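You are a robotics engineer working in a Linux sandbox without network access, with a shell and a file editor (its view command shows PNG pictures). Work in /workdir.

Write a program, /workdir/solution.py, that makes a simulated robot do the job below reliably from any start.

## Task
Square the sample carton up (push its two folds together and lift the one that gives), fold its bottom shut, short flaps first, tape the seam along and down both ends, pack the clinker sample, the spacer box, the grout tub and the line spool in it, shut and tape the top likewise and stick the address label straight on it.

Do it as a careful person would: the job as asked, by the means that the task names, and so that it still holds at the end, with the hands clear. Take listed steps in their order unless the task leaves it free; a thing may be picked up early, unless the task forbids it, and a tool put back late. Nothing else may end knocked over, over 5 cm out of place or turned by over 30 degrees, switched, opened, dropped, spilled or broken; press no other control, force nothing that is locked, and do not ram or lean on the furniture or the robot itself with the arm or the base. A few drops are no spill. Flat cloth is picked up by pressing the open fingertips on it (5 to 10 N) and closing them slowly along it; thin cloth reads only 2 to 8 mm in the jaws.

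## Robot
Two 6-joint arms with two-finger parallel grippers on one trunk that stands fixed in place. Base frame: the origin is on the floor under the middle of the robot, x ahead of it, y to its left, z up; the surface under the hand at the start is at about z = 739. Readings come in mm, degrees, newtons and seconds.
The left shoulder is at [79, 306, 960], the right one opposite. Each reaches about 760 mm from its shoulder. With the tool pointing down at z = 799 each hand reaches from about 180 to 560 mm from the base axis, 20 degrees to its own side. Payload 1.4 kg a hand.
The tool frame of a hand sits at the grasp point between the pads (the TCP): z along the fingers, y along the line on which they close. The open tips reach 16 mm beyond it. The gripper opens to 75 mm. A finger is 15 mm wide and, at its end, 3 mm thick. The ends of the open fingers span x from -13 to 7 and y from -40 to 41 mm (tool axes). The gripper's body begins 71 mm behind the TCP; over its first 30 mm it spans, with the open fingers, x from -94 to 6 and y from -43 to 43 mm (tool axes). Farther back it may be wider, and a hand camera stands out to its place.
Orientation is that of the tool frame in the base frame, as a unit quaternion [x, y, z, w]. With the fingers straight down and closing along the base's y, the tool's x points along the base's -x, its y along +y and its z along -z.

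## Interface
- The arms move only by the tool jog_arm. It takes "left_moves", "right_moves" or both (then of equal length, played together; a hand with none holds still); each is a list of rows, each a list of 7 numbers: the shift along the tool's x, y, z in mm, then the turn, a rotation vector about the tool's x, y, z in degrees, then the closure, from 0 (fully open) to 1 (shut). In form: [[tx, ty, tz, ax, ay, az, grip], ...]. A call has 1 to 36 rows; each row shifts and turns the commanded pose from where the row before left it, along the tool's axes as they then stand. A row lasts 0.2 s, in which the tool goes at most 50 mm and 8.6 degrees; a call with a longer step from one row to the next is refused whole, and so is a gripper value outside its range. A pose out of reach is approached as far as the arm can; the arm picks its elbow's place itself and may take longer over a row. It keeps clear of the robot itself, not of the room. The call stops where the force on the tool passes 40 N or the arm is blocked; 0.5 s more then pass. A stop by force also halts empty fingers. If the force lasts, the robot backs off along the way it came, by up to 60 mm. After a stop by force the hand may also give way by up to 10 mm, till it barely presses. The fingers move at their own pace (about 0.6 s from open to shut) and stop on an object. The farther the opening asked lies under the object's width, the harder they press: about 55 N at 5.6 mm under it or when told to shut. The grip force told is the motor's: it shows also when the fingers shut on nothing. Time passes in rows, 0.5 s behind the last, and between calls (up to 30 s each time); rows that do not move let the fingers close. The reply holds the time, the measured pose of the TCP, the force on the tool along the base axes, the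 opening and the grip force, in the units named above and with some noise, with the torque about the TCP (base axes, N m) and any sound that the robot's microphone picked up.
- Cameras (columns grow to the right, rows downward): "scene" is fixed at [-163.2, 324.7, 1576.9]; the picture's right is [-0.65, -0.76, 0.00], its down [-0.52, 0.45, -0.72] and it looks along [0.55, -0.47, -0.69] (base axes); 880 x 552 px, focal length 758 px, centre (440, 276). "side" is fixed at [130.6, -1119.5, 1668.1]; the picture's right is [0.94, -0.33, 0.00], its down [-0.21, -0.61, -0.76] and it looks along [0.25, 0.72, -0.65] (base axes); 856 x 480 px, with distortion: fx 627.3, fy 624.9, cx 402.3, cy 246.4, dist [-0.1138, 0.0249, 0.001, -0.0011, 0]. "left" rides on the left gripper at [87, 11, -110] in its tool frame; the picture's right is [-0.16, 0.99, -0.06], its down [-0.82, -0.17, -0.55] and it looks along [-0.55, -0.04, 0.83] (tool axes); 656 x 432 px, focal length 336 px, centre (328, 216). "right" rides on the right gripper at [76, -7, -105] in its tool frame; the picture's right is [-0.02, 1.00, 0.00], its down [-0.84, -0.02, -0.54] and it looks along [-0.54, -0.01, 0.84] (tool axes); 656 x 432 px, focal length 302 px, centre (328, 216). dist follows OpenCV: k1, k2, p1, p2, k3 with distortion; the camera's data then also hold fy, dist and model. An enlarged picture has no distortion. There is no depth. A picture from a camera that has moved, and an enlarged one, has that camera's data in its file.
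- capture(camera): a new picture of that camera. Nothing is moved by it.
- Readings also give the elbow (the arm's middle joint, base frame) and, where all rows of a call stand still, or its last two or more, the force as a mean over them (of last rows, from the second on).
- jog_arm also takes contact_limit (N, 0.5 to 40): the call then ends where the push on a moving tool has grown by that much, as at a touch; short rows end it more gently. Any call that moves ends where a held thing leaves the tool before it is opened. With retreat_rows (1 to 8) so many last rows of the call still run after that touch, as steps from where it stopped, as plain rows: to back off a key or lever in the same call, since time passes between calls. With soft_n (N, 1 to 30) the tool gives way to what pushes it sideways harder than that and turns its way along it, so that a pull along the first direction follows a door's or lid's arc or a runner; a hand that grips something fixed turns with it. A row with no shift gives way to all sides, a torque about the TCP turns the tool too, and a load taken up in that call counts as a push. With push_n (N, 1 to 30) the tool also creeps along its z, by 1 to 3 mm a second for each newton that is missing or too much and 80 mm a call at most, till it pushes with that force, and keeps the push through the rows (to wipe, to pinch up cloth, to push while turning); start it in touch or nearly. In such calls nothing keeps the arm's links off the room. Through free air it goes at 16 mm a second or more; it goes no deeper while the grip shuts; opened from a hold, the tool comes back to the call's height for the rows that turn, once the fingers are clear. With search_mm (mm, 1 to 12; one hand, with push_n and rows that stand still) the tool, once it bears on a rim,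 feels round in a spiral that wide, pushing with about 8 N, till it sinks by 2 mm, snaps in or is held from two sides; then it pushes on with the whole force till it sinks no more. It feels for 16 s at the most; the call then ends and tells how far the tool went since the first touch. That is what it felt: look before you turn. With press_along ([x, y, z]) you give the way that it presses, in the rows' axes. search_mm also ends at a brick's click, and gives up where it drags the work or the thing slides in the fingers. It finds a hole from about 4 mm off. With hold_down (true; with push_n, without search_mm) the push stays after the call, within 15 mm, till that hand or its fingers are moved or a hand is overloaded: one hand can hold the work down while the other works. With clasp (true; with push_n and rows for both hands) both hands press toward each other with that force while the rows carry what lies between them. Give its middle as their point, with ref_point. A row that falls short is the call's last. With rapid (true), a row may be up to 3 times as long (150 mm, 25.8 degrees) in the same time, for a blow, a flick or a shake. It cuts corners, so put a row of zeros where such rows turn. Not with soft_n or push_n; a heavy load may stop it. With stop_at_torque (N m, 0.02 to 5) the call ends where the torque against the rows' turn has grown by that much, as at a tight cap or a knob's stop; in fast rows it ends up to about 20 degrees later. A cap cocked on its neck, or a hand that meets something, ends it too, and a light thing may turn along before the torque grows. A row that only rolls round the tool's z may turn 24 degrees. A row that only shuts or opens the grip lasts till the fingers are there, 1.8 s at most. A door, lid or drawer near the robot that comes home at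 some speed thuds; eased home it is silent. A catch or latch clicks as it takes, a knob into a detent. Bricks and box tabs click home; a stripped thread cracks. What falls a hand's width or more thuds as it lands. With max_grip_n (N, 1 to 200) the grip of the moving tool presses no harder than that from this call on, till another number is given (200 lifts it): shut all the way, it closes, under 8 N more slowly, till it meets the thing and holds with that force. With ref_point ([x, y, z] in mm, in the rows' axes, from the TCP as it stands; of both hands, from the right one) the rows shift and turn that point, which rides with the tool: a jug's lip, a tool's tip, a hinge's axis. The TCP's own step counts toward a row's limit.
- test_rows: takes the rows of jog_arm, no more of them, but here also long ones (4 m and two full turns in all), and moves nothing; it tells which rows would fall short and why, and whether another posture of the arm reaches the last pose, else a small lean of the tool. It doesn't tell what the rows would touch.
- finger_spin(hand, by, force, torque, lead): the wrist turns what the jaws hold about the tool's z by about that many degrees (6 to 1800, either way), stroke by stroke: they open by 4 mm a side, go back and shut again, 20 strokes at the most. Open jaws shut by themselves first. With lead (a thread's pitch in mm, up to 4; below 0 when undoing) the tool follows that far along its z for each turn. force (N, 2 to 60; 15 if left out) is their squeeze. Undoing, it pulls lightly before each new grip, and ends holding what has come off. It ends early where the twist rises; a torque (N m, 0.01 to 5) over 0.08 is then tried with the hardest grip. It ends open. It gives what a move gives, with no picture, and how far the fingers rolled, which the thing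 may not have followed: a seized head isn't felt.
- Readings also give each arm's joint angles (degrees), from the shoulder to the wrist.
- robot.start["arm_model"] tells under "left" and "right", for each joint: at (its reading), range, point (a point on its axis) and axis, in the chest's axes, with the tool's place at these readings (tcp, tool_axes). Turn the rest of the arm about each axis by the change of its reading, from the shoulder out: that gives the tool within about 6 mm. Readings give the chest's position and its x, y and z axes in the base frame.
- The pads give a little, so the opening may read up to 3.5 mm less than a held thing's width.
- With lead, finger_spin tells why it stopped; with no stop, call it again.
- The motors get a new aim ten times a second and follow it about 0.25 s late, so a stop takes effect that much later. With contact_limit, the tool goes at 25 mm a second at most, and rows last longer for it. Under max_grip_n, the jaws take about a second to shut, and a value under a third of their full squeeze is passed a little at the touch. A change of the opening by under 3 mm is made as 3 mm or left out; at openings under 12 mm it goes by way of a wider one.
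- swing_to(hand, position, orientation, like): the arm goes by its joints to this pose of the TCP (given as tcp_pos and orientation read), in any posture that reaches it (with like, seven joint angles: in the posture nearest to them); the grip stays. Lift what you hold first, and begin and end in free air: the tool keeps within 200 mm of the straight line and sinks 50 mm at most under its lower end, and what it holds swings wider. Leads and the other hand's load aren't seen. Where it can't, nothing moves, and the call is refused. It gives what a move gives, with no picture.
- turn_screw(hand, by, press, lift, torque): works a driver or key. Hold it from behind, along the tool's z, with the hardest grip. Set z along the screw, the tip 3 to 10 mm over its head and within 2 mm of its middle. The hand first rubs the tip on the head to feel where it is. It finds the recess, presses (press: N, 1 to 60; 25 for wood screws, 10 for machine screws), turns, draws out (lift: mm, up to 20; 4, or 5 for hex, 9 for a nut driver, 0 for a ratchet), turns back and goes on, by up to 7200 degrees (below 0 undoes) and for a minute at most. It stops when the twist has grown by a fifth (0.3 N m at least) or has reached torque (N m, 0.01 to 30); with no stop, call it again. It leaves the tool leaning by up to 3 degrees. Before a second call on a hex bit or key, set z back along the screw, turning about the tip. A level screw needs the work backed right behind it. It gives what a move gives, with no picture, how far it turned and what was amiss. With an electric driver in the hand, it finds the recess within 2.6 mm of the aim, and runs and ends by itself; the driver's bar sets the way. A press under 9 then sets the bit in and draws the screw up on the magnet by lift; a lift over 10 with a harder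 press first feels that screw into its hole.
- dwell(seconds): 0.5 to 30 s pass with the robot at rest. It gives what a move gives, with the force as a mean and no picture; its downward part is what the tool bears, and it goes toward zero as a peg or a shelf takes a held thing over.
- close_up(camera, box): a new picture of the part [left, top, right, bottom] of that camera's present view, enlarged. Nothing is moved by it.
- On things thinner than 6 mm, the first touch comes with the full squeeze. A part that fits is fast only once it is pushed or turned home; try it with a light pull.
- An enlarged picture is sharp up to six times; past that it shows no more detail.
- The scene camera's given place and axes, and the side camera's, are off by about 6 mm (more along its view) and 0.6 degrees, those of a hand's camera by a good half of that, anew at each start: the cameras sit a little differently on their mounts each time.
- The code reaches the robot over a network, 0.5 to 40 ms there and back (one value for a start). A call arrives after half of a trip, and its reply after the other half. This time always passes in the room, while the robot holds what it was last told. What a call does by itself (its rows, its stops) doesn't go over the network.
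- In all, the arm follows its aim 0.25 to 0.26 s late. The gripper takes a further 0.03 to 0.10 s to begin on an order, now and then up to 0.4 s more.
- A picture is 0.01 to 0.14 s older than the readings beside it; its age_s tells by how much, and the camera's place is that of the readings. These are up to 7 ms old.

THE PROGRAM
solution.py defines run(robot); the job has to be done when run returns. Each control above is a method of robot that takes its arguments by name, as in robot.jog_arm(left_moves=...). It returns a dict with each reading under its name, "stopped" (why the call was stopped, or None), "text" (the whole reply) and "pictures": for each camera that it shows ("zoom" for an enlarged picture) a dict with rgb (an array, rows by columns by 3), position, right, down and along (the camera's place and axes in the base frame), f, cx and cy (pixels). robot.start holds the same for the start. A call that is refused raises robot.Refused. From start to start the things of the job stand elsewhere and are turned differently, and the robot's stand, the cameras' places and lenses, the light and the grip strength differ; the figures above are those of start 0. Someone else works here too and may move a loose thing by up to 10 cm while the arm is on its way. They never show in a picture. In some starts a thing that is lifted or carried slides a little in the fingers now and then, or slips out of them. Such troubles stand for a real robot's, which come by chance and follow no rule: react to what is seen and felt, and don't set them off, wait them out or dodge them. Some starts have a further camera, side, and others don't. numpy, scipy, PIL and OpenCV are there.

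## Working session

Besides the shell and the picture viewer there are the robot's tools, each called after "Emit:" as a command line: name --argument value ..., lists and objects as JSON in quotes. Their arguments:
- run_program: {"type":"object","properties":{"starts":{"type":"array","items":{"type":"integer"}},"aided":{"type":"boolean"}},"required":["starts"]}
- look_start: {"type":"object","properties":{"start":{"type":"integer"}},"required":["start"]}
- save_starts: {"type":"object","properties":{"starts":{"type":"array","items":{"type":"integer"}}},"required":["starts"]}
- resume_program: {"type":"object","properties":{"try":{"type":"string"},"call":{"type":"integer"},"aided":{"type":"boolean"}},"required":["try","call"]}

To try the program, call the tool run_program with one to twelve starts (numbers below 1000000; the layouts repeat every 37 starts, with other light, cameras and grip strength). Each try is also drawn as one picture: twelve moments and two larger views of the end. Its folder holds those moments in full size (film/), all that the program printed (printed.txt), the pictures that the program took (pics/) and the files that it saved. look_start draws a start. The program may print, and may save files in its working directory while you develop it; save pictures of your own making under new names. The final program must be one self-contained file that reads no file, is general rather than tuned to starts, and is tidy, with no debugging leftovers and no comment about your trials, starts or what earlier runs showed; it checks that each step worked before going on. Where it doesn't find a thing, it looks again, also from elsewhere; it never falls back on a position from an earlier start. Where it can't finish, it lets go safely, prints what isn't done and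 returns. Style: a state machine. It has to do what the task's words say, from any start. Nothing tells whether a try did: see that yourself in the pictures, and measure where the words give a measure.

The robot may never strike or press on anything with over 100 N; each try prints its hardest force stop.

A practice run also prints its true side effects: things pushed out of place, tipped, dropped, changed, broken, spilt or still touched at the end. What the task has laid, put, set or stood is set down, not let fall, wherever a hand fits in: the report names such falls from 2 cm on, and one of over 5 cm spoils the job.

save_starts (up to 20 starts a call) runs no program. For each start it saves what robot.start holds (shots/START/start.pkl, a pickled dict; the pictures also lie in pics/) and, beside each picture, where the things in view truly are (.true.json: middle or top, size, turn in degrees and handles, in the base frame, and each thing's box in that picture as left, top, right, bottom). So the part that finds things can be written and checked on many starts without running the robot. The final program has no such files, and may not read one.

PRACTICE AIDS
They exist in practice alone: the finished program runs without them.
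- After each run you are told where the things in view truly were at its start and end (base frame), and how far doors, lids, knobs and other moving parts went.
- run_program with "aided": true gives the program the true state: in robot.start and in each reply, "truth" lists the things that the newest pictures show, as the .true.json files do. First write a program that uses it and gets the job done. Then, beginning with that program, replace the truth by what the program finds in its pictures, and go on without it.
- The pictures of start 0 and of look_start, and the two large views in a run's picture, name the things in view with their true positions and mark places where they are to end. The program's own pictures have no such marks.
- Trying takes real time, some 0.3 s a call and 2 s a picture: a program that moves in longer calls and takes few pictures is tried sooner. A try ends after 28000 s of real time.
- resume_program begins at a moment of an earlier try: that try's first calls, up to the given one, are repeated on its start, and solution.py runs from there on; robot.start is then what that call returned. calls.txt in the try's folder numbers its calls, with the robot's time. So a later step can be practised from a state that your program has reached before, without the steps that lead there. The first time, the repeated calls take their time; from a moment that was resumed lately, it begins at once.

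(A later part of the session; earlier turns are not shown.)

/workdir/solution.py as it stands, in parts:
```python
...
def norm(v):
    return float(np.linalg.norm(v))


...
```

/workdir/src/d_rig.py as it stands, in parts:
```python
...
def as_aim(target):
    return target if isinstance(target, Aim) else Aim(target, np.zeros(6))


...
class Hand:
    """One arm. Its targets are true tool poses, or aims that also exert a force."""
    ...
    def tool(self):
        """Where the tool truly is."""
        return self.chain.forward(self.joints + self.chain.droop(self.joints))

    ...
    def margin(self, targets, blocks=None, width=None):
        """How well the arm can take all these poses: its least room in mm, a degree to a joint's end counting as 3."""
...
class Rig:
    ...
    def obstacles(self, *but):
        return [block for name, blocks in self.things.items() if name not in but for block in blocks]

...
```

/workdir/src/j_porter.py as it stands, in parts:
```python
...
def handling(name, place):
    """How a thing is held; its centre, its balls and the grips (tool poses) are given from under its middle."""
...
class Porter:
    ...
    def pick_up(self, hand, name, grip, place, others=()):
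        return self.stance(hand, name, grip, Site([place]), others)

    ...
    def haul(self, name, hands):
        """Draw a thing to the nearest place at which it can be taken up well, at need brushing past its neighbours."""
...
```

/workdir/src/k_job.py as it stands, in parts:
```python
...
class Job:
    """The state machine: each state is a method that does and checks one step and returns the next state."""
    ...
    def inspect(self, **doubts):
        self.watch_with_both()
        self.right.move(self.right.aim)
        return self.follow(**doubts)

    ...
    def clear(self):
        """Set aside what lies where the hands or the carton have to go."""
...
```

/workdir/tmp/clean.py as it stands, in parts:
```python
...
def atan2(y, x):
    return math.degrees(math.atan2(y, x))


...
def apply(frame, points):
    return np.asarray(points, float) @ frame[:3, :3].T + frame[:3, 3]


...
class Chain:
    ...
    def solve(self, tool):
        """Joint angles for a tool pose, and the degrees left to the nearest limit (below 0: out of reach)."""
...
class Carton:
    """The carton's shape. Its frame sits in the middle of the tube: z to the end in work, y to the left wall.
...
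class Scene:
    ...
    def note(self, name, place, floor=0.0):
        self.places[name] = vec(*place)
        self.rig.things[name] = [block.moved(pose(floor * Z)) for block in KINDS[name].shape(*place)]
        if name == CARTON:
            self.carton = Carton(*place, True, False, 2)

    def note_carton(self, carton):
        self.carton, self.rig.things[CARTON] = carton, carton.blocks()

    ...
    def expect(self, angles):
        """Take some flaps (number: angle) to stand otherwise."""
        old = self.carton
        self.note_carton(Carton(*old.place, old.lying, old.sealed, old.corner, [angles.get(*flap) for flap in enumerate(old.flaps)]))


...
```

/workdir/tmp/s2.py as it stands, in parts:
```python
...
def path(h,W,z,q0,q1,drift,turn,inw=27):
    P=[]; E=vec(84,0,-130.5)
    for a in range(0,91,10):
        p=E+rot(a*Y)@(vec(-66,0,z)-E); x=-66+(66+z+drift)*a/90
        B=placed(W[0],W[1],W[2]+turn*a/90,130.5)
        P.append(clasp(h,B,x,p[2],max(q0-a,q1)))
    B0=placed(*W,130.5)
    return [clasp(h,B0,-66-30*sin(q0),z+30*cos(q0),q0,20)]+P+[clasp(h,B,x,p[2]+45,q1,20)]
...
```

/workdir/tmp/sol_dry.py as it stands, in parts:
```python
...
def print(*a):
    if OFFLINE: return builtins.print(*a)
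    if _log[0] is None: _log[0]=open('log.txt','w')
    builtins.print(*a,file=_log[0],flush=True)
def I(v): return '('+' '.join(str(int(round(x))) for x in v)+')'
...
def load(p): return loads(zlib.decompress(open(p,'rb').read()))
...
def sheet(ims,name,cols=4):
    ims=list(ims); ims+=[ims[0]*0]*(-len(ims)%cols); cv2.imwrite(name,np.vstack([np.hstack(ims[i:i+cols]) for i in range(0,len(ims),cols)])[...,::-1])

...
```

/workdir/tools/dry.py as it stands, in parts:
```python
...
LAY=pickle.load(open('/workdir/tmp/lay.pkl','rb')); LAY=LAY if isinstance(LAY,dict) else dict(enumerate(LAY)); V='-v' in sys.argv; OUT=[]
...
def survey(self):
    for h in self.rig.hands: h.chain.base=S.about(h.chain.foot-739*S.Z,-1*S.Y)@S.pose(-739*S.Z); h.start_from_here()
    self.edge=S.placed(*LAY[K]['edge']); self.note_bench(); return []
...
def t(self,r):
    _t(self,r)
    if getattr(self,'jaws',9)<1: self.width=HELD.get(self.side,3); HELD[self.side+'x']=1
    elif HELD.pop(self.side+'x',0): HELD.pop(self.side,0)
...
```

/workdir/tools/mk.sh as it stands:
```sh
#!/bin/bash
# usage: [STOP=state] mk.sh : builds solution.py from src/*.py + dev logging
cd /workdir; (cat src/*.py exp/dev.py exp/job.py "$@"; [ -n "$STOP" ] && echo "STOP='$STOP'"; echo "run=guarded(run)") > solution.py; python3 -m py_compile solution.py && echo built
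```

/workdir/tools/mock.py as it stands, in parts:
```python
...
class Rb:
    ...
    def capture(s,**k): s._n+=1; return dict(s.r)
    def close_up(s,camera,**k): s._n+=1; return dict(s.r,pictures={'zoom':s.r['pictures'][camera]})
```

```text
truly, at the end (base frame, mm): sample carton middle [534.0, -180.0, 785.0], turned -55.0 degrees; clinker sample middle [425.0, -217.0, 751.0], turned -58.0 degrees; sample carton inside top [466.0, -227.0, 741.0], turned -55.0 degrees; spacer box middle [497.0, -202.0, 758.0], turned 124.0 degrees; grout tub middle [492.0, -291.0, 760.0], turned 81.0 degrees; address label middle [431.0, -246.0, 838.0], turned -146.0 degrees; sample carton back wall middle [395.0, -268.0, 785.0], turned to 87.8 degrees (shut 90.0, open 0.0); sample carton back top flap middle [429.0, -245.0, 836.0], turned to 90.2 degrees (shut 90.0, open 0.0); red tape gun middle [499.0, -563.0, 762.0], turned 21.0 degrees; crayon pack middle [509.0, 228.0, 744.0], turned 18.0 degrees; sample carton right top flap middle [506.0, -282.0, 832.0], turned to 89.9 degrees (shut 90.0, open 0.0); sample carton back bottom flap middle [429.0, -245.0, 735.0], turned to 90.0 degrees (shut 90.0, open 0.0); sample carton right wall middle [528.0, -316.0, 785.0], turned to 92.2 degrees (shut 90.0, open 0.0); sample carton left top flap middle [423.0, -166.0, 832.0], turned to 89.9 degrees (shut 90.0, open 0.0); sample carton right bottom flap middle [506.0, -282.0, 738.0], turned to 89.7 degrees (shut 90.0, open 0.0); sample carton front top flap middle [500.0, -203.0, 836.0], turned to 90.2 degrees (shut 90.0, open 0.0)
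truly, parts that move: sample carton front bottom flap turns from 90 (shut) to 0 (open) degrees: 0 at the start, -21.4 to 90.3 on the way, 90 at the end; sample carton left bottom flap turns from 90 (shut) to 0 (open) degrees: 0 at the start, -0.1 to 127.1 on the way, 89.7 at the end; sample carton back bottom flap turns from 90 (shut) to 0 (open) degrees: 0 at the start, -20.6 to 90.3 on the way, 90 at the end; sample carton right bottom flap turns from 90 (shut) to 0 (open) degrees: -0 at the start, -0 to 126.4 on the way, 89.7 at the end; sample carton left wall turns from 90 (shut) to 0 (open) degrees: 2 at the start, 2 to 135 on the way, 92.2 at the end; sample carton back wall turns from 90 (shut) to 0 (open) degrees: 178 at the start, 45 to 178 on the way, 87.8 at the end; sample carton right wall turns from 90 (shut) to 0 (open) degrees: 2 at the start, 2 to 135 on the way, 92.2 at the end; sample carton left top flap turns from 90 (shut) to 0 (open) degrees: 0 at the start, -2.4 to 122.3 on the way, 89.9 at the end
The carton is packed, taped and labelled.

start 313: the program ran to its end; ended at 1690 s after 1453 calls; force stops 2, the hardest at 51 N; side effects: none; picture: runs/119_start313/film.png
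truly, at the start (base frame, mm): sample carton middle [501.0, -99.0, 740.0], turned -116.0 degrees; clinker sample middle [404.0, 122.0, 751.0], turned -129.0 degrees; sample carton inside top [461.0, -80.0, 821.0], turned -116.0 degrees; spacer box middle [510.0, 90.0, 755.0], turned -7.0 degrees; grout tub middle [699.0, -13.0, 758.0], turned 57.0 degrees; line spool middle [474.0, 265.0, 755.0], turned -139.0 degrees; address label middle [645.0, 124.0, 813.0], turned -103.0 degrees; sample carton back bottom flap middle [348.0, -203.0, 749.0], turned to 0.0 degrees (shut 90.0, open 0.0); sample carton right bottom flap middle [339.0, -232.0, 742.0], turned to -0.0 degrees (shut 90.0, open 0.0); sample carton front bottom flap middle [419.0, -59.0, 740.0], turned to 0.0 degrees (shut 90.0, open 0.0); sample carton left bottom flap middle [435.0, -34.0, 746.0], turned to 0.0 degrees (shut 90.0, open 0.0); sample carton back wall middle [430.0, -243.0, 749.0], turned to 178.0 degrees (shut 90.0, open 0.0); sample carton right wall middle [417.0, -270.0, 742.0], turned to 2.0 degrees (shut 90.0, open 0.0); sample carton left wall middle [514.0, -72.0, 746.0], turned to 2.0 degrees (shut 90.0, open 0.0); sample carton back top flap middle [512.0, -283.0, 749.0], turned to 0.0 degrees (shut 90.0, open 0.0); sample carton right top flap middle [496.0, -308.0, 742.0], turned to -0.0 degrees (shut 90.0, open 0.0)
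truly, at the end (base frame, mm): sample carton middle [554.0, -154.0, 790.0], turned -55.0 degrees; clinker sample middle [452.0, -195.0, 758.0], turned 121.0 degrees; sample carton inside top [487.0, -201.0, 746.0], turned -55.0 degrees; spacer box middle [525.0, -186.0, 762.0], turned -56.0 degrees; grout tub middle [699.0, -14.0, 758.0], turned 57.0 degrees; line spool middle [475.0, -116.0, 763.0], turned -15.0 degrees; address label middle [645.0, 124.0, 813.0], turned -103.0 degrees; sample carton back top flap middle [416.0, -251.0, 881.0], turned to -6.5 degrees (shut 90.0, open 0.0); red tape gun middle [479.0, -511.0, 767.0], turned 51.0 degrees; sample carton back wall middle [420.0, -248.0, 790.0], turned to 90.1 degrees (shut 90.0, open 0.0); sample carton right top flap middle [551.0, -293.0, 878.0], turned to -0.0 degrees (shut 90.0, open 0.0); crayon pack middle [614.0, 329.0, 748.0], turned -30.0 degrees; spare tape roll middle [505.0, -706.0, 761.0], turned -94.0 degrees; sample carton back bottom flap middle [453.0, -225.0, 740.0], turned to 90.1 degrees (shut 90.0, open 0.0); sample carton right wall middle [551.0, -293.0, 790.0], turned to 89.8 degrees (shut 90.0, open 0.0); sample carton left top flap middle [423.0, -110.0, 878.0], turned to 0.2 degrees (shut 90.0, open 0.0)
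truly, parts that move: sample carton back bottom flap turns from 90 (shut) to 0 (open) degrees: 0 at the start, -20.5 to 90.3 on the way, 90.1 at the end; sample carton right bottom flap turns from 90 (shut) to 0 (open) degrees: -0 at the start, -1.4 to 124.7 on the way, 89.8 at the end; sample carton front bottom flap turns from 90 (shut) to 0 (open) degrees: 0 at the start, -22.1 to 90.3 on the way, 90.1 at the end; sample carton left bottom flap turns from 90 (shut) to 0 (open) degrees: 0 at the start, -0.4 to 126.9 on the way, 89.8 at the end; sample carton back wall turns from 90 (shut) to 0 (open) degrees: 178 at the start, 45 to 178 on the way, 90.1 at the end; sample carton right wall turns from 90 (shut) to 0 (open) degrees: 2 at the start, 2 to 135 on the way, 89.8 at the end; sample carton left wall turns from 90 (shut) to 0 (open) degrees: 2 at the start, 2 to 135 on the way, 89.8 at the end; sample carton back top flap turns from 90 (shut) to 0 (open) degrees: 0 at the start, -21.1 to 1.3 on the way, -6.5 at the end
Trouble in trying to pack the grout tub: no hand can get at the grout tub
Trouble in trying to pack the grout tub: no hand can get at the grout tub
Trouble in trying to pack the grout tub: no hand can get at the grout tub
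Trouble in trying to pack the grout tub: no hand can get at the grout tub
Trouble in trying to pack the grout tub: no hand can get at the grout tub
Trouble in trying to pack the grout tub: stopped in row 19 (left hand): the force on the tool passed its limit at 49 N (the readings are from after the stop); the commanded pose is now the measured one
Trouble in trying to pack the grout tub: stopped in row 19 (left hand): the force on the tool passed its limit at 51 N (the readings are from after the stop); the commanded pose is now the measured one
Not done: pack the grout tub; shut and tape the top; stick the label on; put the tape gun back

start 314: the program ran to its end; ended at 1693 s after 1435 calls; force stops 0; side effects: none; picture: runs/119_start314/film.png
truly, at the start (base frame, mm): sample carton middle [508.0, -158.0, 747.0], turned -119.0 degrees; clinker sample middle [281.0, 183.0, 757.0], turned -94.0 degrees; sample carton inside top [469.0, -137.0, 828.0], turned -119.0 degrees; spacer box middle [416.0, 210.0, 763.0], turned -167.0 degrees; grout tub middle [409.0, 50.0, 764.0], turned -106.0 degrees; line spool middle [314.0, 18.0, 764.0], turned 92.0 degrees; address label middle [523.0, 51.0, 820.0], turned -85.0 degrees; sample carton front bottom flap middle [429.0, -114.0, 747.0], turned to 0.0 degrees (shut 90.0, open 0.0); sample carton back bottom flap middle [351.0, -254.0, 756.0], turned to 0.0 degrees (shut 90.0, open 0.0); sample carton left bottom flap middle [447.0, -90.0, 753.0], turned to 0.0 degrees (shut 90.0, open 0.0); sample carton right bottom flap middle [340.0, -282.0, 749.0], turned to -0.0 degrees (shut 90.0, open 0.0); sample carton left wall middle [523.0, -132.0, 753.0], turned to 2.0 degrees (shut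 90.0, open 0.0); sample carton back wall middle [431.0, -298.0, 756.0], turned to 178.0 degrees (shut 90.0, open 0.0); sample carton right wall middle [416.0, -325.0, 749.0], turned to 2.0 degrees (shut 90.0, open 0.0); crayon pack middle [455.0, 303.0, 755.0], turned 11.0 degrees; label feeder middle [549.0, 53.0, 782.0], turned -85.0 degrees
truly, at the end (base frame, mm): 
truly, parts that move: sample carton front bottom flap turns from 90 (shut) to 0 (open) degrees: 0 at the start, -21.3 to 90.3 on the way, 90 at the end; sample carton back bottom flap turns from 90 (shut) to 0 (open) degrees: 0 at the start, -20.5 to 90.3 on the way, 90 at the end; sample carton left bottom flap turns from 90 (shut) to 0 (open) degrees: 0 at the start, -0.6 to 127.9 on the way, 89.7 at the end; sample carton right bottom flap turns from 90 (shut) to 0 (open) degrees: -0 at the start, -0 to 126 on the way, 89.7 at the end; sample carton left wall turns from 90 (shut) to 0 (open) degrees: 2 at the start, 2 to 135 on the way, 91.7 at the end; sample carton back wall turns from 90 (shut) to 0 (open) degrees: 178 at the start, 45 to 178 on the way, 88.3 at the end; sample carton right wall turns from 90 (shut) to 0 (open) degrees: 2 at the start, 2 to 135 on the way, 91.7 at the end; sample carton right top flap turns from 90 (shut) to 0 (open) degrees: -0 at the start, -0 to 120.5 on the way, 89.9 at the end
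Trouble in trying to pack the spacer box: something is in the way of the spacer box
Trouble in trying to pack the spacer box: stopped in row 11 (right hand): the held thing left the tool; the commanded pose is now the measured one
The carton is packed, taped and labelled.

start 315: the program ran to its end; ended at 1794 s after 1564 calls; force stops 0; side effects: none; picture: runs/119_start315/film.png
truly, at the start (base frame, mm): sample carton middle [495.0, -127.0, 747.0], turned -131.0 degrees; clinker sample middle [354.0, 172.0, 757.0], turned 97.0 degrees; sample carton inside top [461.0, -97.0, 829.0], turned -131.0 degrees; spacer box middle [463.0, 95.0, 762.0], turned 120.0 degrees; grout tub middle [446.0, 203.0, 763.0], turned -121.0 degrees; line spool middle [362.0, 317.0, 763.0], turned -81.0 degrees; address label middle [588.0, 95.0, 820.0], turned -81.0 degrees; sample carton back bottom flap middle [321.0, -187.0, 756.0], turned to 0.0 degrees (shut 90.0, open 0.0); sample carton right bottom flap middle [304.0, -212.0, 750.0], turned to -0.0 degrees (shut 90.0, open 0.0); sample carton back wall middle [390.0, -247.0, 756.0], turned to 178.0 degrees (shut 90.0, open 0.0); sample carton front bottom flap middle [426.0, -67.0, 747.0], turned to 0.0 degrees (shut 90.0, open 0.0); sample carton right wall middle [370.0, -270.0, 750.0], turned to 2.0 degrees (shut 90.0, open 0.0); sample carton left bottom flap middle [449.0, -46.0, 754.0], turned to 0.0 degrees (shut 90.0, open 0.0); sample carton left wall middle [515.0, -104.0, 754.0], turned to 2.0 degrees (shut 90.0, open 0.0); sample carton back top flap middle [458.0, -307.0, 756.0], turned to 0.0 degrees (shut 90.0, open 0.0); sample carton right top flap middle [436.0, -327.0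, 750.0], turned to -0.0 degrees (shut 90.0, open 0.0)
truly, at the end (base frame, mm): sample carton middle [550.0, -180.0, 797.0], turned -55.0 degrees; clinker sample middle [446.0, -222.0, 764.0], turned 124.0 degrees; sample carton inside top [483.0, -227.0, 753.0], turned -55.0 degrees; spacer box middle [518.0, -210.0, 769.0], turned -56.0 degrees; line spool middle [474.0, -141.0, 770.0], turned 27.0 degrees; address label middle [449.0, -247.0, 850.0], turned -145.0 degrees; red tape gun middle [441.0, -476.0, 774.0], turned 34.0 degrees; sample carton back wall middle [414.0, -270.0, 797.0], turned to 88.6 degrees (shut 90.0, open 0.0); sample carton back top flap middle [447.0, -247.0, 848.0], turned to 90.2 degrees (shut 90.0, open 0.0); crayon pack middle [557.0, 325.0, 756.0], turned -23.0 degrees; spare tape roll middle [442.0, -704.0, 770.0], turned -95.0 degrees; sample carton right top flap middle [523.0, -283.0, 844.0], turned to 89.9 degrees (shut 90.0, open 0.0); sample carton back bottom flap middle [447.0, -247.0, 747.0], turned to 90.0 degrees (shut 90.0, open 0.0); sample carton right wall middle [546.0, -317.0, 797.0], turned to 91.4 degrees (shut 90.0, open 0.0); sample carton left top flap middle [440.0, -167.0, 844.0], turned to 89.9 degrees (shut 90.0, open 0.0); sample carton right bottom flap middle [523.0, -283.0, 751.0], turned to 89.7 degrees (shut 90.0, open 0.0)
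truly, parts that move: sample carton back bottom flap turns from 90 (shut) to 0 (open) degrees: 0 at the start, -20.5 to 90.3 on the way, 90 at the end; sample carton right bottom flap turns from 90 (shut) to 0 (open) degrees: -0 at the start, -0.3 to 125.5 on the way, 89.7 at the end; sample carton back wall turns from 90 (shut) to 0 (open) degrees: 178 at the start, 45 to 178 on the way, 88.6 at the end; sample carton front bottom flap turns from 90 (shut) to 0 (open) degrees: 0 at the start, -21.4 to 90.3 on the way, 90 at the end; sample carton right wall turns from 90 (shut) to 0 (open) degrees: 2 at the start, 2 to 135 on the way, 91.4 at the end; sample carton left bottom flap turns from 90 (shut) to 0 (open) degrees: 0 at the start, 0 to 128 on the way, 89.7 at the end; sample carton left wall turns from 90 (shut) to 0 (open) degrees: 2 at the start, 2 to 135 on the way, 91.4 at the end; sample carton back top flap turns from 90 (shut) to 0 (open) degrees: 0 at the start, -20.7 to 90.3 on the way, 90.2 at the end
Trouble in trying to pack the grout tub: stopped in row 1 (right hand): the held thing left the tool; the commanded pose is now the measured one
The carton is packed, taped and labelled.

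start 316: the program ran to its end; ended at 2048 s after 1701 calls; force stops 0; side effects: none; picture: runs/119_start316/film.png
truly, at the start (base frame, mm): sample carton middle [494.0, -340.0, 737.0], turned -84.0 degrees; clinker sample middle [533.0, -98.0, 748.0], turned 117.0 degrees; sample carton inside top [450.0, -345.0, 819.0], turned -84.0 degrees; spacer box middle [458.0, 55.0, 753.0], turned 26.0 degrees; grout tub middle [445.0, -95.0, 756.0], turned -5.0 degrees; line spool middle [564.0, 17.0, 753.0], turned -73.0 degrees; address label middle [683.0, -12.0, 811.0], turned -97.0 degrees; sample carton left bottom flap middle [404.0, -319.0, 744.0], turned to 0.0 degrees (shut 90.0, open 0.0); sample carton front bottom flap middle [403.0, -349.0, 737.0], turned to 0.0 degrees (shut 90.0, open 0.0); sample carton left wall middle [491.0, -310.0, 744.0], turned to 2.0 degrees (shut 90.0, open 0.0); sample carton back bottom flap middle [419.0, -508.0, 747.0], turned to 0.0 degrees (shut 90.0, open 0.0); sample carton left top flap middle [578.0, -301.0, 744.0], turned to 0.0 degrees (shut 90.0, open 0.0); sample carton front top flap middle [585.0, -331.0, 737.0], turned to 0.0 degrees (shut 90.0, open 0.0); sample carton back wall middle [510.0, -499.0, 747.0], turned to 178.0 degrees (shut 90.0, open 0.0); sample carton back top flap middle [601.0, -490.0, 747.0], turned to 0.0 degrees (shut 90.0, open 0.0)
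truly, at the end (base frame, mm): sample carton middle [552.0, -154.0, 788.0], turned -53.0 degrees; clinker sample middle [455.0, -200.0, 755.0], turned 126.0 degrees; sample carton inside top [486.0, -203.0, 743.0], turned -53.0 degrees; spacer box middle [526.0, -182.0, 759.0], turned -55.0 degrees; grout tub middle [518.0, -268.0, 763.0], turned -60.0 degrees; line spool middle [478.0, -116.0, 760.0], turned 53.0 degrees; address label middle [452.0, -225.0, 841.0], turned -144.0 degrees; sample carton back wall middle [417.0, -247.0, 788.0], turned to 87.8 degrees (shut 90.0, open 0.0); sample carton back top flap middle [450.0, -223.0, 839.0], turned to 90.2 degrees (shut 90.0, open 0.0); sample carton right top flap middle [528.0, -257.0, 835.0], turned to 89.9 degrees (shut 90.0, open 0.0); sample carton back bottom flap middle [450.0, -223.0, 737.0], turned to 90.0 degrees (shut 90.0, open 0.0); sample carton right wall middle [551.0, -290.0, 788.0], turned to 92.2 degrees (shut 90.0, open 0.0); red tape gun middle [528.0, -678.0, 765.0], turned -7.0 degrees; sample carton left top flap middle [440.0, -145.0, 835.0], turned to 89.9 degrees (shut 90.0, open 0.0)
truly, parts that move: sample carton left bottom flap turns from 90 (shut) to 0 (open) degrees: 0 at the start, -0.6 to 128.8 on the way, 89.7 at the end; sample carton front bottom flap turns from 90 (shut) to 0 (open) degrees: 0 at the start, -21.4 to 90.3 on the way, 90 at the end; sample carton left wall turns from 90 (shut) to 0 (open) degrees: 2 at the start, 2 to 135 on the way, 92.2 at the end; sample carton back bottom flap turns from 90 (shut) to 0 (open) degrees: 0 at the start, -20.6 to 90.3 on the way, 90 at the end; sample carton left top flap turns from 90 (shut) to 0 (open) degrees: 0 at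 the start, -1.8 to 124.3 on the way, 89.9 at the end; sample carton front top flap turns from 90 (shut) to 0 (open) degrees: 0 at the start, -20.6 to 90.3 on the way, 90.2 at the end; sample carton back wall turns from 90 (shut) to 0 (open) degrees: 178 at the start, 45 to 178 on the way, 87.8 at the end; sample carton back top flap turns from 90 (shut) to 0 (open) degrees: 0 at the start, -20.8 to 90.3 on the way, 90.2 at the end
Trouble in trying to pack the clinker sample: there is no room to set the clinker sample aside
Trouble in trying to pack the clinker sample: there is no room to set the clinker sample aside
The carton is packed, taped and labelled.

start 317: the program ran to its end; ended at 1835 s after 1559 calls; force stops 0; side effects: none; picture: runs/119_start317/film.png
truly, at the start (base frame, mm): sample carton middle [504.0, -102.0, 741.0], turned -88.0 degrees; clinker sample middle [322.0, 335.0, 753.0], turned -74.0 degrees; sample carton inside top [459.0, -103.0, 823.0], turned -88.0 degrees; spacer box middle [455.0, 112.0, 756.0], turned -89.0 degrees; grout tub middle [340.0, 93.0, 759.0], turned -80.0 degrees; line spool middle [462.0, 225.0, 759.0], turned -47.0 degrees; address label middle [566.0, 176.0, 815.0], turned -109.0 degrees; sample carton left bottom flap middle [416.0, -75.0, 748.0], turned to 0.0 degrees (shut 90.0, open 0.0); sample carton front bottom flap middle [413.0, -105.0, 741.0], turned to 0.0 degrees (shut 90.0, open 0.0); sample carton back bottom flap middle [417.0, -265.0, 751.0], turned to 0.0 degrees (shut 90.0, open 0.0); sample carton left wall middle [503.0, -72.0, 748.0], turned to 2.0 degrees (shut 90.0, open 0.0); crayon pack middle [487.0, 364.0, 750.0], turned 39.0 degrees; sample carton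 right bottom flap middle [422.0, -295.0, 744.0], turned to -0.0 degrees (shut 90.0, open 0.0); label feeder middle [591.0, 168.0, 777.0], turned -109.0 degrees; sample carton back wall middle [509.0, -262.0, 751.0], turned to 178.0 degrees (shut 90.0, open 0.0); sample carton right wall middle [509.0, -292.0, 744.0], turned to 2.0 degrees (shut 90.0, open 0.0)
truly, at the end (base frame, mm): sample carton middle [556.0, -155.0, 792.0], turned -54.0 degrees; clinker sample middle [456.0, -203.0, 760.0], turned 123.0 degrees; sample carton inside top [489.0, -203.0, 747.0], turned -54.0 degrees; spacer box middle [522.0, -185.0, 763.0], turned 125.0 degrees; grout tub middle [520.0, -269.0, 766.0], turned -104.0 degrees; line spool middle [478.0, -120.0, 766.0], turned -27.0 degrees; address label middle [455.0, -223.0, 845.0], turned -144.0 degrees; crayon pack middle [487.0, 364.0, 750.0], turned 39.0 degrees; sample carton back wall middle [421.0, -248.0, 792.0], turned to 88.7 degrees (shut 90.0, open 0.0); red tape gun middle [521.0, -518.0, 769.0], turned 37.0 degrees; sample carton back top flap middle [454.0, -224.0, 843.0], turned to 90.2 degrees (shut 90.0, open 0.0); sample carton right top flap middle [531.0, -259.0, 839.0], turned to 89.9 degrees (shut 90.0, open 0.0); sample carton back bottom flap middle [454.0, -224.0, 741.0], turned to 90.0 degrees (shut 90.0, open 0.0); sample carton right wall middle [554.0, -293.0, 792.0], turned to 91.3 degrees (shut 90.0, open 0.0); sample carton left top flap middle [446.0, -145.0, 839.0], turned to 89.9 degrees (shut 90.0, open 0.0); label feeder middle [591.0, 168.0, 777.0], turned -109.0 degrees
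truly, parts that move: sample carton left bottom flap turns from 90 (shut) to 0 (open) degrees: 0 at the start, 0 to 127.7 on the way, 89.7 at the end; sample carton front bottom flap turns from 90 (shut) to 0 (open) degrees: 0 at the start, -21 to 90.3 on the way, 90 at the end; sample carton back bottom flap turns from 90 (shut) to 0 (open) degrees: 0 at the start, -20.5 to 90.3 on the way, 90 at the end; sample carton left wall turns from 90 (shut) to 0 (open) degrees: 2 at the start, 2 to 135 on the way, 91.3 at the end; sample carton right bottom flap turns from 90 (shut) to 0 (open) degrees: -0 at the start, -0 to 126.2 on the way, 89.7 at the end; sample carton back wall turns from 90 (shut) to 0 (open) degrees: 178 at the start, 45 to 178 on the way, 88.7 at the end; sample carton right wall turns from 90 (shut) to 0 (open) degrees: 2 at the start, 2 to 135 on the way, 91.3 at the end; sample carton right top flap turns from 90 (shut) to 0 (open) degrees: -0 at the start, -1.9 to 120.5 on the way, 89.9 at the end
Trouble in trying to square the carton up: stopped in row 6 (right hand): the held thing left the tool; the commanded pose is now the measured one
The carton is packed, taped and labelled.

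start 318: the program ran to its end; ended at 1668 s after 1428 calls; force stops 0; side effects: none; picture: runs/119_start318/film.png
truly, at the start (base frame, mm): sample carton middle [459.0, -255.0, 737.0], turned -131.0 degrees; clinker sample middle [288.0, 45.0, 747.0], turned 85.0 degrees; sample carton inside top [426.0, -225.0, 818.0], turned -131.0 degrees; spacer box middle [364.0, 7.0, 753.0], turned -84.0 degrees; grout tub middle [398.0, 148.0, 754.0], turned 155.0 degrees; line spool middle [261.0, 175.0, 752.0], turned -116.0 degrees; address label middle [494.0, 32.0, 810.0], turned -112.0 degrees; sample carton back bottom flap middle [285.0, -316.0, 746.0], turned to 0.0 degrees (shut 90.0, open 0.0); sample carton front bottom flap middle [390.0, -195.0, 737.0], turned to 0.0 degrees (shut 90.0, open 0.0); sample carton left bottom flap middle [413.0, -175.0, 743.0], turned to 0.0 degrees (shut 90.0, open 0.0); crayon pack middle [445.0, 266.0, 746.0], turned 14.0 degrees; sample carton right bottom flap middle [269.0, -341.0, 739.0], turned to -0.0 degrees (shut 90.0, open 0.0); sample carton back wall middle [354.0, -375.0, 746.0], turned to 178.0 degrees (shut 90.0, open 0.0); sample carton left wall middle [479.0, -232.0, 743.0], turned to 2.0 degrees (shut 90.0, open 0.0); sample carton right wall middle [335.0, -398.0, 739.0], turned to 2.0 degrees (shut 90.0, open 0.0); sample carton back top flap middle [423.0, -435.0, 746.0], turned to 0.0 degrees (shut 90.0, open 0.0)
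truly, at the end (base frame, mm): sample carton middle [529.0, -211.0, 787.0], turned -62.0 degrees; clinker sample middle [425.0, -245.0, 754.0], turned 117.0 degrees; sample carton inside top [458.0, -250.0, 743.0], turned -62.0 degrees; spacer box middle [497.0, -239.0, 758.0], turned 120.0 degrees; grout tub middle [485.0, -325.0, 761.0], turned 108.0 degrees; line spool middle [457.0, -170.0, 759.0], turned -162.0 degrees; address label middle [423.0, -270.0, 840.0], turned -152.0 degrees; crayon pack middle [445.0, 266.0, 746.0], turned 14.0 degrees; sample carton back wall middle [388.0, -294.0, 787.0], turned to 92.0 degrees (shut 90.0, open 0.0); sample carton back top flap middle [424.0, -275.0, 838.0], turned to 90.2 degrees (shut 90.0, open 0.0); red tape gun middle [430.0, -627.0, 764.0], turned -17.0 degrees; sample carton right top flap middle [492.0, -316.0, 834.0], turned to 89.9 degrees (shut 90.0, open 0.0); sample carton right wall middle [512.0, -351.0, 787.0], turned to 88.0 degrees (shut 90.0, open 0.0); sample carton back bottom flap middle [424.0, -275.0, 737.0], turned to 90.0 degrees (shut 90.0, open 0.0); sample carton left top flap middle [426.0, -190.0, 834.0], turned to 89.9 degrees (shut 90.0, open 0.0); sample carton front top flap middle [494.0, -231.0, 838.0], turned to 90.2 degrees (shut 90.0, open 0.0)
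truly, parts that move: sample carton back bottom flap turns from 90 (shut) to 0 (open) degrees: 0 at the start, -20.3 to 90.3 on the way, 90 at the end; sample carton front bottom flap turns from 90 (shut) to 0 (open) degrees: 0 at the start, -21.4 to 90.3 on the way, 90 at the end; sample carton left bottom flap turns from 90 (shut) to 0 (open) degrees: 0 at the start, 0 to 127.8 on the way, 89.7 at the end; sample carton right bottom flap turns from 90 (shut) to 0 (open) degrees: -0 at the start, -1.7 to 124.2 on the way, 89.7 at the end; sample carton back wall turns from 90 (shut) to 0 (open) degrees: 178 at the start, 45 to 178 on the way, 92 at the end; sample carton left wall turns from 90 (shut) to 0 (open) degrees: 2 at the start, 2 to 135 on the way, 88 at the end; sample carton right wall turns from 90 (shut) to 0 (open) degrees: 2 at the start, 2 to 135 on the way, 88 at the end; sample carton back top flap turns from 90 (shut) to 0 (open) degrees: 0 at the start, -20.9 to 90.3 on the way, 90.2 at the end
The carton is packed, taped and labelled.
```

```bash
cd /workdir; tail -75 runs/119_start313/calls.txt | grep -v test_rows | awk '{printf "%s:%s:%s ",$1,$2,$4}'
```

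```text
1379:1597.9:jog_arm 1380:1597.9:capture 1381:1598.0:capture 1382:1598.0:close_up 1383:1598.0:close_up 1385:1606.2:jog_arm 1386:1606.9:swing_to 1388:1612.9:jog_arm 1389:1613.6:swing_to 1391:1615.3:jog_arm 1393:1619.6:jog_arm 1395:1620.3:jog_arm 1397:1621.1:jog_arm 1399:1623.2:jog_arm 1401:1629.7:jog_arm 1402:1630.5:swing_to 1404:1634.4:jog_arm 1405:1635.2:swing_to 1407:1635.9:jog_arm 1408:1635.9:capture 1409:1636.0:capture 1410:1636.0:close_up 1411:1636.0:close_up 1413:1644.1:jog_arm 1414:1644.9:swing_to 1416:1651.0:jog_arm 1417:1651.8:swing_to 1419:1653.7:jog_arm 1421:1654.7:jog_arm 1423:1655.6:jog_arm 1425:1659.9:jog_arm 1427:1660.6:jog_arm 1429:1661.3:jog_arm 1431:1663.5:jog_arm 1433:1670.1:jog_arm 1434:1670.8:swing_to 1436:1674.8:jog_arm 1437:1675.5:swing_to 1439:1676.3:jog_arm 1440:1676.3:capture 1441:1676.3:capture 1442:1676.4:close_up 1443:1676.4:close_up 1445:1677.3:jog_arm 1447:1678.1:jog_arm 1449:1685.1:jog_arm 1450:1685.8:swing_to 1452:1689.8:jog_arm 1453:1690.5:swing_to 
```

View /workdir/runs/119_start313/film.png

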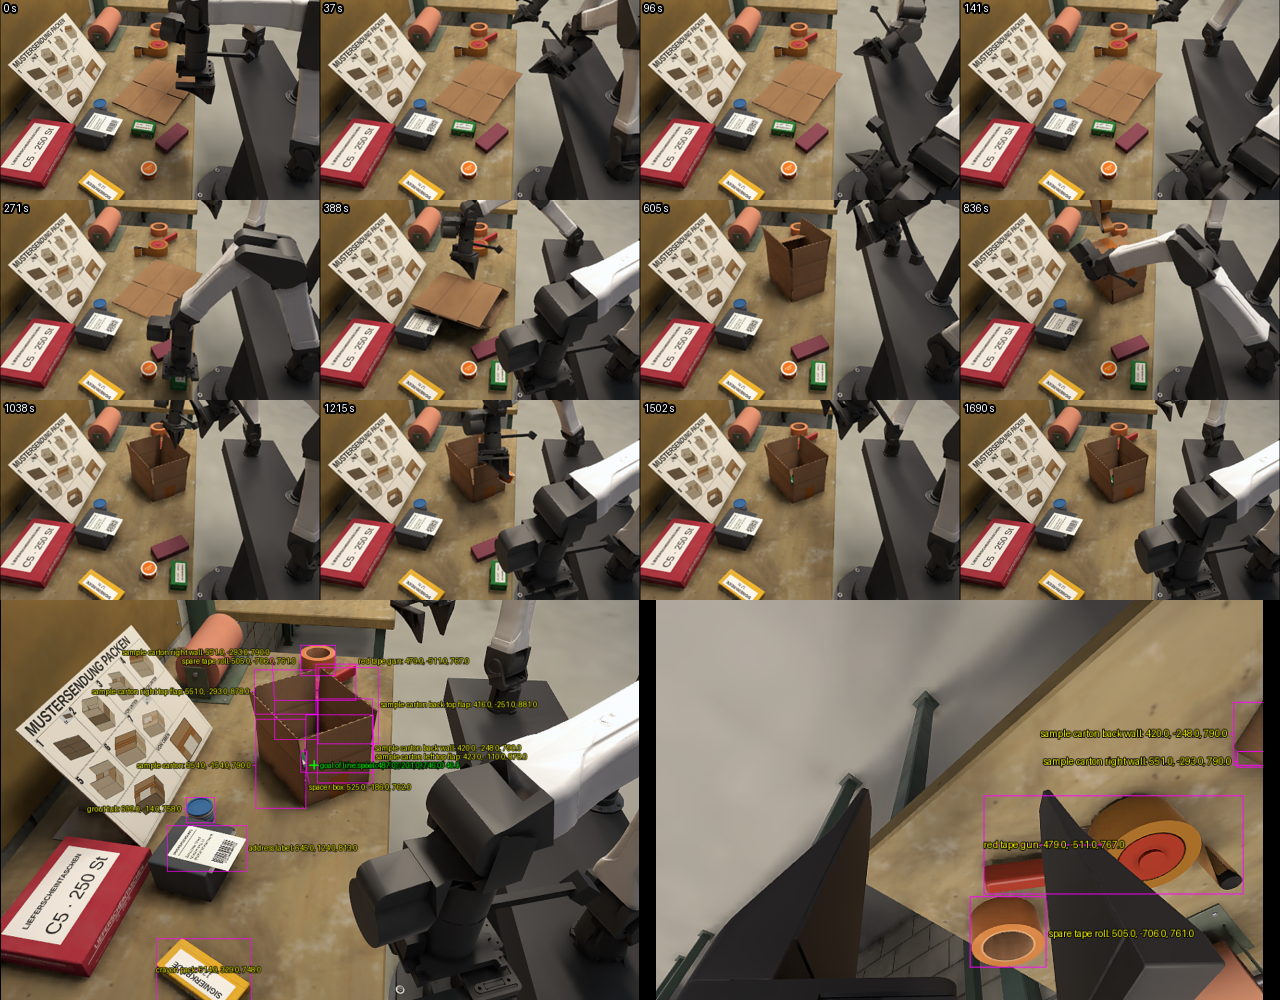

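View /workdir/runs/119_start314/film.png

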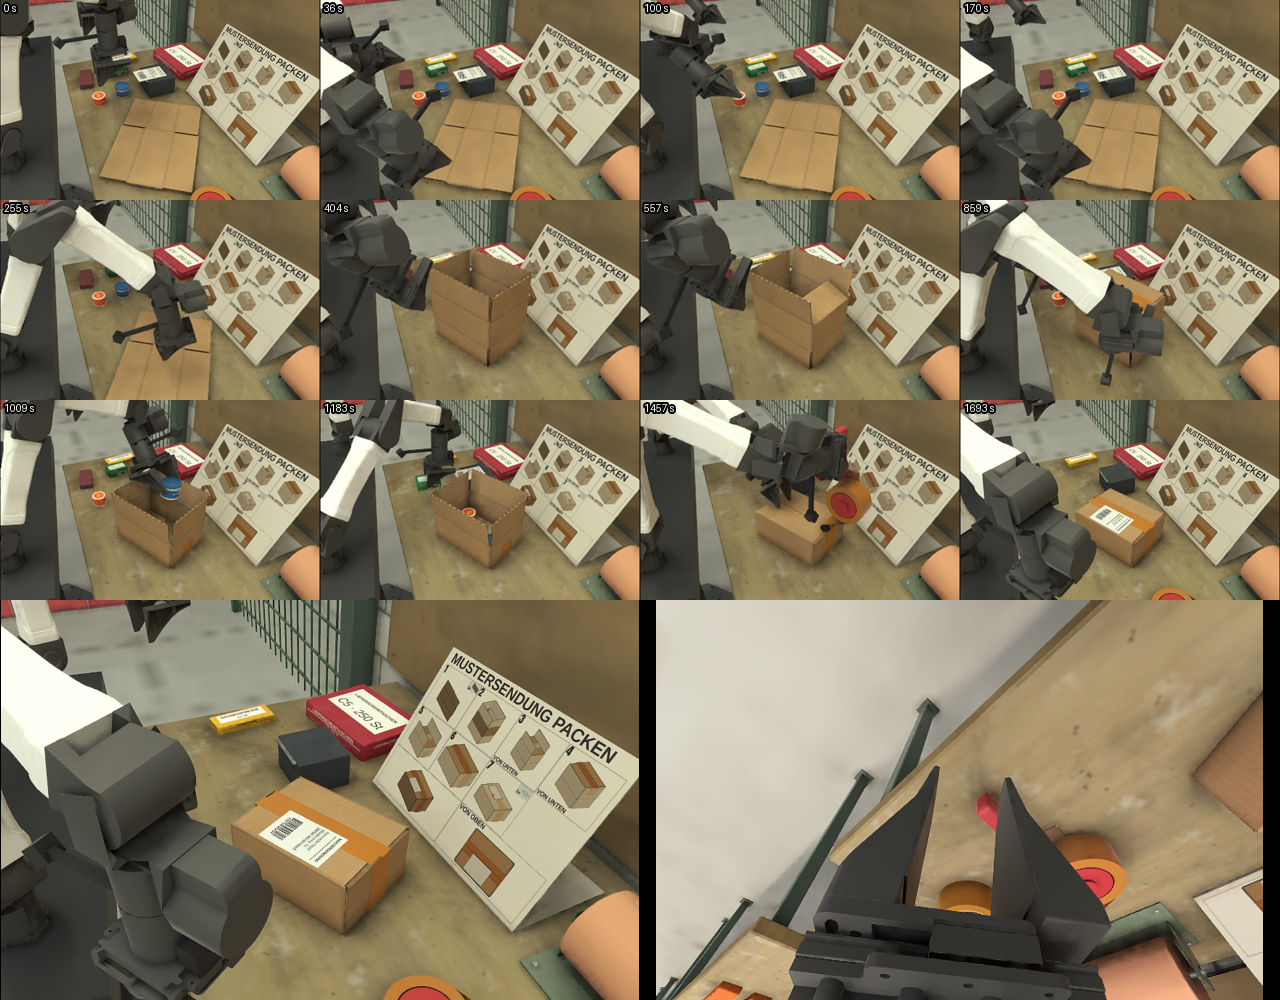

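```bash
cd /workdir; ls shots | wc -l; ls shots/0 shots/0/pics; tools/mk.sh; cat > tmp/far.py <<'E'
import sys,glob,pickle,itertools,time; sys.path[:0]=['/workdir/tools','/workdir']
a=sys.argv[1:]; sys.argv=sys.argv[:1]
import dry; from dry import S,Rb,LAY,OUT; import numpy as np
def setup(k,name,xy,wp=None):
    dry.K=k; dry.HELD.clear(); OUT.clear(); job=S.JOB=S.Job(Rb(k)); job.survey()
    job.scene.note(name,(*xy,*job.scene.places[name][2:])); c=S.Carton(*job.work_place,False,True); job.scene.note_carton(c); job.scene.expect({S.FRONT:-8,S.BACK:-8}); job.flaps_apart=True
    job.to_do=['pack the '+name,'x']; job.inspect(); return job
if __name__=='__main__':
    name='grout tub'; job=setup(17,name,(691,-22)); P=job.porter; print(job.work_place,S.I(job.scene.places[S.FEEDER]),S.I(LAY[17]['edge']))
    here=job.scene.places[name]; how=S.handling(name,here)
    for h in job.rig.hands:
        print(h.side,'foot',S.I(S.apply(h.chain.base,h.chain.foot)),[(round(S.atan2(g[0,2],-g[2,2])),round(P.pick_up(h,name,g,here)[2])) for g in how.grips[-6:]])
    old=S.Hand.reach
    def reach(self,T,j): print('reach',self.side,[S.I(S.as_aim(t).tool[:3,3])+S.I(self.chain.solve(S.as_aim(t).tool)[0]) for t in T]); old(self,T,j)
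    S.Hand.reach=reach; om=S.Hand.move
    def mv(self,*T,**k):
        if k.get('hold')==2 and len(T)>4: print('draw',*[S.I(t.tool[:3,3])+'j3=%d'%self.chain.solve(t.tool)[0][2]+'c%d'%self.margin([t],self.rig.obstacles('bench','backdrop',name),0) for t in T])
        return om(self,*T,**k)
    S.Hand.move=mv; P.haul(name,job.rig.hands); print(OUT)
E
python3 tmp/far.py
```

```text
40
shots/0:
pics
start.pkl

shots/0/pics:
000_left.json
000_left.png
000_left.true.json
000_right.json
000_right.png
000_right.true.json
000_scene.json
000_scene.png
000_scene.true.json
000_side.json
000_side.png
000_side.true.json
built
(485, -200, 35) (645 124 -13) (290 -200 -4)
left foot (60 300 180) [(-30, -132), (30, -197), (-35, -128), (35, -179), (45, -144), (55, -105)]
right foot (60 -300 180) [(-30, -124), (30, -178), (-35, -120), (35, -160), (45, -126), (55, 3)]
reach left ['(681 -13 121)(31 66 56 4 93 -87)', '(681 -13 59)(31 73 56 -3 93 -87)']
draw (681 -13 51)j3=55c24 (681 -13 51)j3=55c24 (636 -6 51)j3=76c24 (591 2 51)j3=92c8 (546 9 51)j3=105c5 (501 17 51)j3=117c36
[]
```

```bash
cd /workdir && cat exp/peek.py; grep -n "^def feeder" -A8 src/g_things.py; grep -n "backdrop" src/i_scene.py | head -5; grep -n "def note_bench" -A8 src/i_scene.py; ls runs/119_start313/pics | tail -26 | grep png | tr '\n' ' '
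```

```text
def run(robot):
    r=robot.dwell(seconds=0.5); T={}; ims=[]
    for c in('left','right','scene','side'):
        try: p=robot.capture(camera=c)
        except Exception: continue
        T.update({t['name']:t for t in p.get('truth',[])}); ims.append(cv2.resize(p['pictures'][c]['rgb'],(600,380)))
    B,th,F=oracle(T); builtins.print('W',th,I(B[:3,3]),np.round(B[:3,:3],2).tolist())
    for s in SIDES:
        t=pose(r[s+'_tcp_pos'],Rotation.from_quat(r[s+'_orientation']).as_matrix()); builtins.print(s,I(apply(t,TIP)),I(apply(inverse(B)@t,TIP)),I(r[s+'_wrist_force']),np.round(t[:3,:3].T,2).tolist())
    sheet(ims,'peek.png',2)
52:def feeder(x, y, yaw):
53-    """The label feeder, by the middle of its label; x points from the label's free end into the feeder."""
54-    return [Block(placed(x, y, yaw, 75), (115, 77, 1), "white"),
55-            Block(placed(x, y, yaw, 37) @ pose(30 * X), (109, 118, 74), "dark")]
56-
57-
58-def bench_edge(x, y, yaw):
59-    return [Block(placed(x, y, yaw), (1, 900, 1))]
60-
45:        backdrop = self.edge @ pose((400, 0, 0), rot(35 * Y)) @ pose((100, 0, 150))
47:                           "backdrop": [Block(backdrop, (200, 2000, 400))]}
51:        blocks = self.rig.obstacles("bench", "backdrop", *but)
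59:        others = self.rig.obstacles("bench", "backdrop", name)
142:                            self.rig.obstacles("bench", "backdrop", name))
43:    def note_bench(self):
44-        """The bench counts as a little lower than it is; a slanted wall stands for all that is at its back."""
45-        backdrop = self.edge @ pose((400, 0, 0), rot(35 * Y)) @ pose((100, 0, 150))
46-        self.rig.things = {"bench": [Block(self.edge @ pose((400, 0, -60)), (800, 2000, 100))],
47-                           "backdrop": [Block(backdrop, (200, 2000, 400))]}
48-
49-    def clear_of(self, points, *but):
50-        """How far each point is from the nearest known thing on the bench."""
51-        blocks = self.rig.obstacles("bench", "backdrop", *but)
937_right.png 938_zoom.png 939_zoom.png 956_left.png 957_zoom.png 958_zoom.png 975_left.png 976_right.png 977_zoom.png 978_zoom.png 995_left.png 996_zoom.png 997_zoom.png 
```

Emit:
save_starts --starts '[1000,1001,1002,1003,1004,1005,1006,1007,1008,1009,1010,1011,1012,1013,1014,1015,1016,1017,1018,1019]'

```text
shots/1000: start.pkl, pics/000_scene.true.json, pics/000_right.true.json, pics/000_left.true.json, pics/000_side.true.json
shots/1001: start.pkl, pics/000_scene.true.json, pics/000_right.true.json, pics/000_left.true.json, pics/000_side.true.json
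shots/1002: start.pkl, pics/000_scene.true.json, pics/000_right.true.json, pics/000_left.true.json, pics/000_side.true.json
shots/1003: start.pkl, pics/000_scene.true.json, pics/000_right.true.json, pics/000_left.true.json, pics/000_side.true.json
shots/1004: start.pkl, pics/000_scene.true.json, pics/000_right.true.json, pics/000_left.true.json, pics/000_side.true.json
shots/1005: start.pkl, pics/000_scene.true.json, pics/000_right.true.json, pics/000_left.true.json, pics/000_side.true.json
shots/1006: start.pkl, pics/000_scene.true.json, pics/000_right.true.json, pics/000_left.true.json, pics/000_side.true.json
shots/1007: start.pkl, pics/000_scene.true.json, pics/000_right.true.json, pics/000_left.true.json, pics/000_side.true.json
shots/1008: start.pkl, pics/000_scene.true.json, pics/000_right.true.json, pics/000_left.true.json, pics/000_side.true.json
shots/1009: start.pkl, pics/000_scene.true.json, pics/000_right.true.json, pics/000_left.true.json, pics/000_side.true.json
shots/1010: start.pkl, pics/000_scene.true.json, pics/000_right.true.json, pics/000_left.true.json, pics/000_side.true.json
shots/1011: start.pkl, pics/000_scene.true.json, pics/000_right.true.json, pics/000_left.true.json, pics/000_side.true.json
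shots/1012: start.pkl, pics/000_scene.true.json, pics/000_right.true.json, pics/000_left.true.json, pics/000_side.true.json
shots/1013: start.pkl, pics/000_scene.true.json, pics/000_right.true.json, pics/000_left.true.json, pics/000_side.true.json
shots/1014: start.pkl, pics/000_scene.true.json, pics/000_right.true.json, pics/000_left.true.json, pics/000_side.true.json
shots/1015: start.pkl, pics/000_scene.true.json, pics/000_right.true.json, pics/000_left.true.json, pics/000_side.true.json
shots/1016: start.pkl, pics/000_scene.true.json, pics/000_right.true.json, pics/000_left.true.json, pics/000_side.true.json
shots/1017: start.pkl, pics/000_scene.true.json, pics/000_right.true.json, pics/000_left.true.json, pics/000_side.true.json
shots/1018: start.pkl, pics/000_scene.true.json, pics/000_right.true.json, pics/000_left.true.json, pics/000_side.true.json
shots/1019: start.pkl, pics/000_scene.true.json, pics/000_right.true.json, pics/000_left.true.json, pics/000_side.true.json
```

```bash
cd /workdir; cat > tmp/dist.py <<'E'
import json,glob,numpy as np
def tr(k):
    T={}
    for f in glob.glob(f'shots/{k}/pics/*.true.json'):
        d=json.load(open(f)); d=d if isinstance(d,list) else d.get('things',d)
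        for t in d: T[t['name']]=t
    return T
n=0
for k in range(1000,1020):
    A,B=tr(k),tr(k%37); N=[x for x in A if x in B and 'carton' not in x]; D={x:np.array(A[x]['centre'][:2])-B[x]['centre'][:2] for x in N}
    ref=D.get('address label',np.median(list(D.values()),0))
    print(k,'lab',np.round(A['address label']['centre'][:2]).astype(int) if 'address label' in A else '',*['%s%s d%d'%(x.split()[-1],np.round(A[x]['centre'][:2]).astype(int),np.linalg.norm(D[x]-ref)) for x in N if np.linalg.norm(D[x]-ref)>45])
E
python3 tmp/dist.py; ls runs/119_start313/pics | sort -n | grep png | tail -18 | tr '\n' ' '; cat > exp/peek2.py <<'E'

def run(robot):
    r=robot.start; T={}; ims=[]
    for c in('left','scene','side'):
        try: p=robot.capture(camera=c)
        except Exception: continue
        T.update({t['name']:t for t in p.get('truth',[])}); P=p['pictures'][c]
        if c!='left':
            q=np.array(r['left_tcp_pos'])-P['position']; u,v=(P['f']*(q@P[a])/(q@P['along'])+P[b] for a,b in(('right','cx'),('down','cy')))
            P=robot.close_up(camera=c,box=[max(0,int(u-120)),max(0,int(v-90)),int(u+120),int(v+62)])['pictures']['zoom']
        ims.append(cv2.resize(P['rgb'],(480,304)))
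    builtins.print(I(r['left_tcp_pos']),I(r['left_wrist_force']),I(r['left_joint angles']),T.get('grout tub',{}).get('centre'))
    sheet(ims,'peek.png',3)
E
tools/mk.sh exp/peek2.py
```

```text
1000 lab [578 221]
1001 lab [612  21]
1002 lab [612 -35]
1003 lab [537 104]
1004 lab [568  96]
1005 lab [591 -38]
1006 lab [592  49]
1007 lab [567  73]
1008 lab [529 172]
1009 lab [497 136]
1010 lab [ 598 -109]
1011 lab [512  56]
1012 lab [588 133]
1013 lab [575  39]
1014 lab [569  34]
1015 lab [576  26]
1016 lab [645 124]
1017 lab [523  51]
1018 lab [588  95]
1019 lab [683 -12]
1402_right.png 1403_zoom.png 1404_zoom.png 1422_left.png 1423_zoom.png 1424_zoom.png 1440_left.png 1441_right.png 1442_zoom.png 1443_zoom.png 1468_left.png 1469_right.png 1470_zoom.png 1471_zoom.png 1501_left.png 1502_right.png 1503_zoom.png 1504_zoom.png built
```

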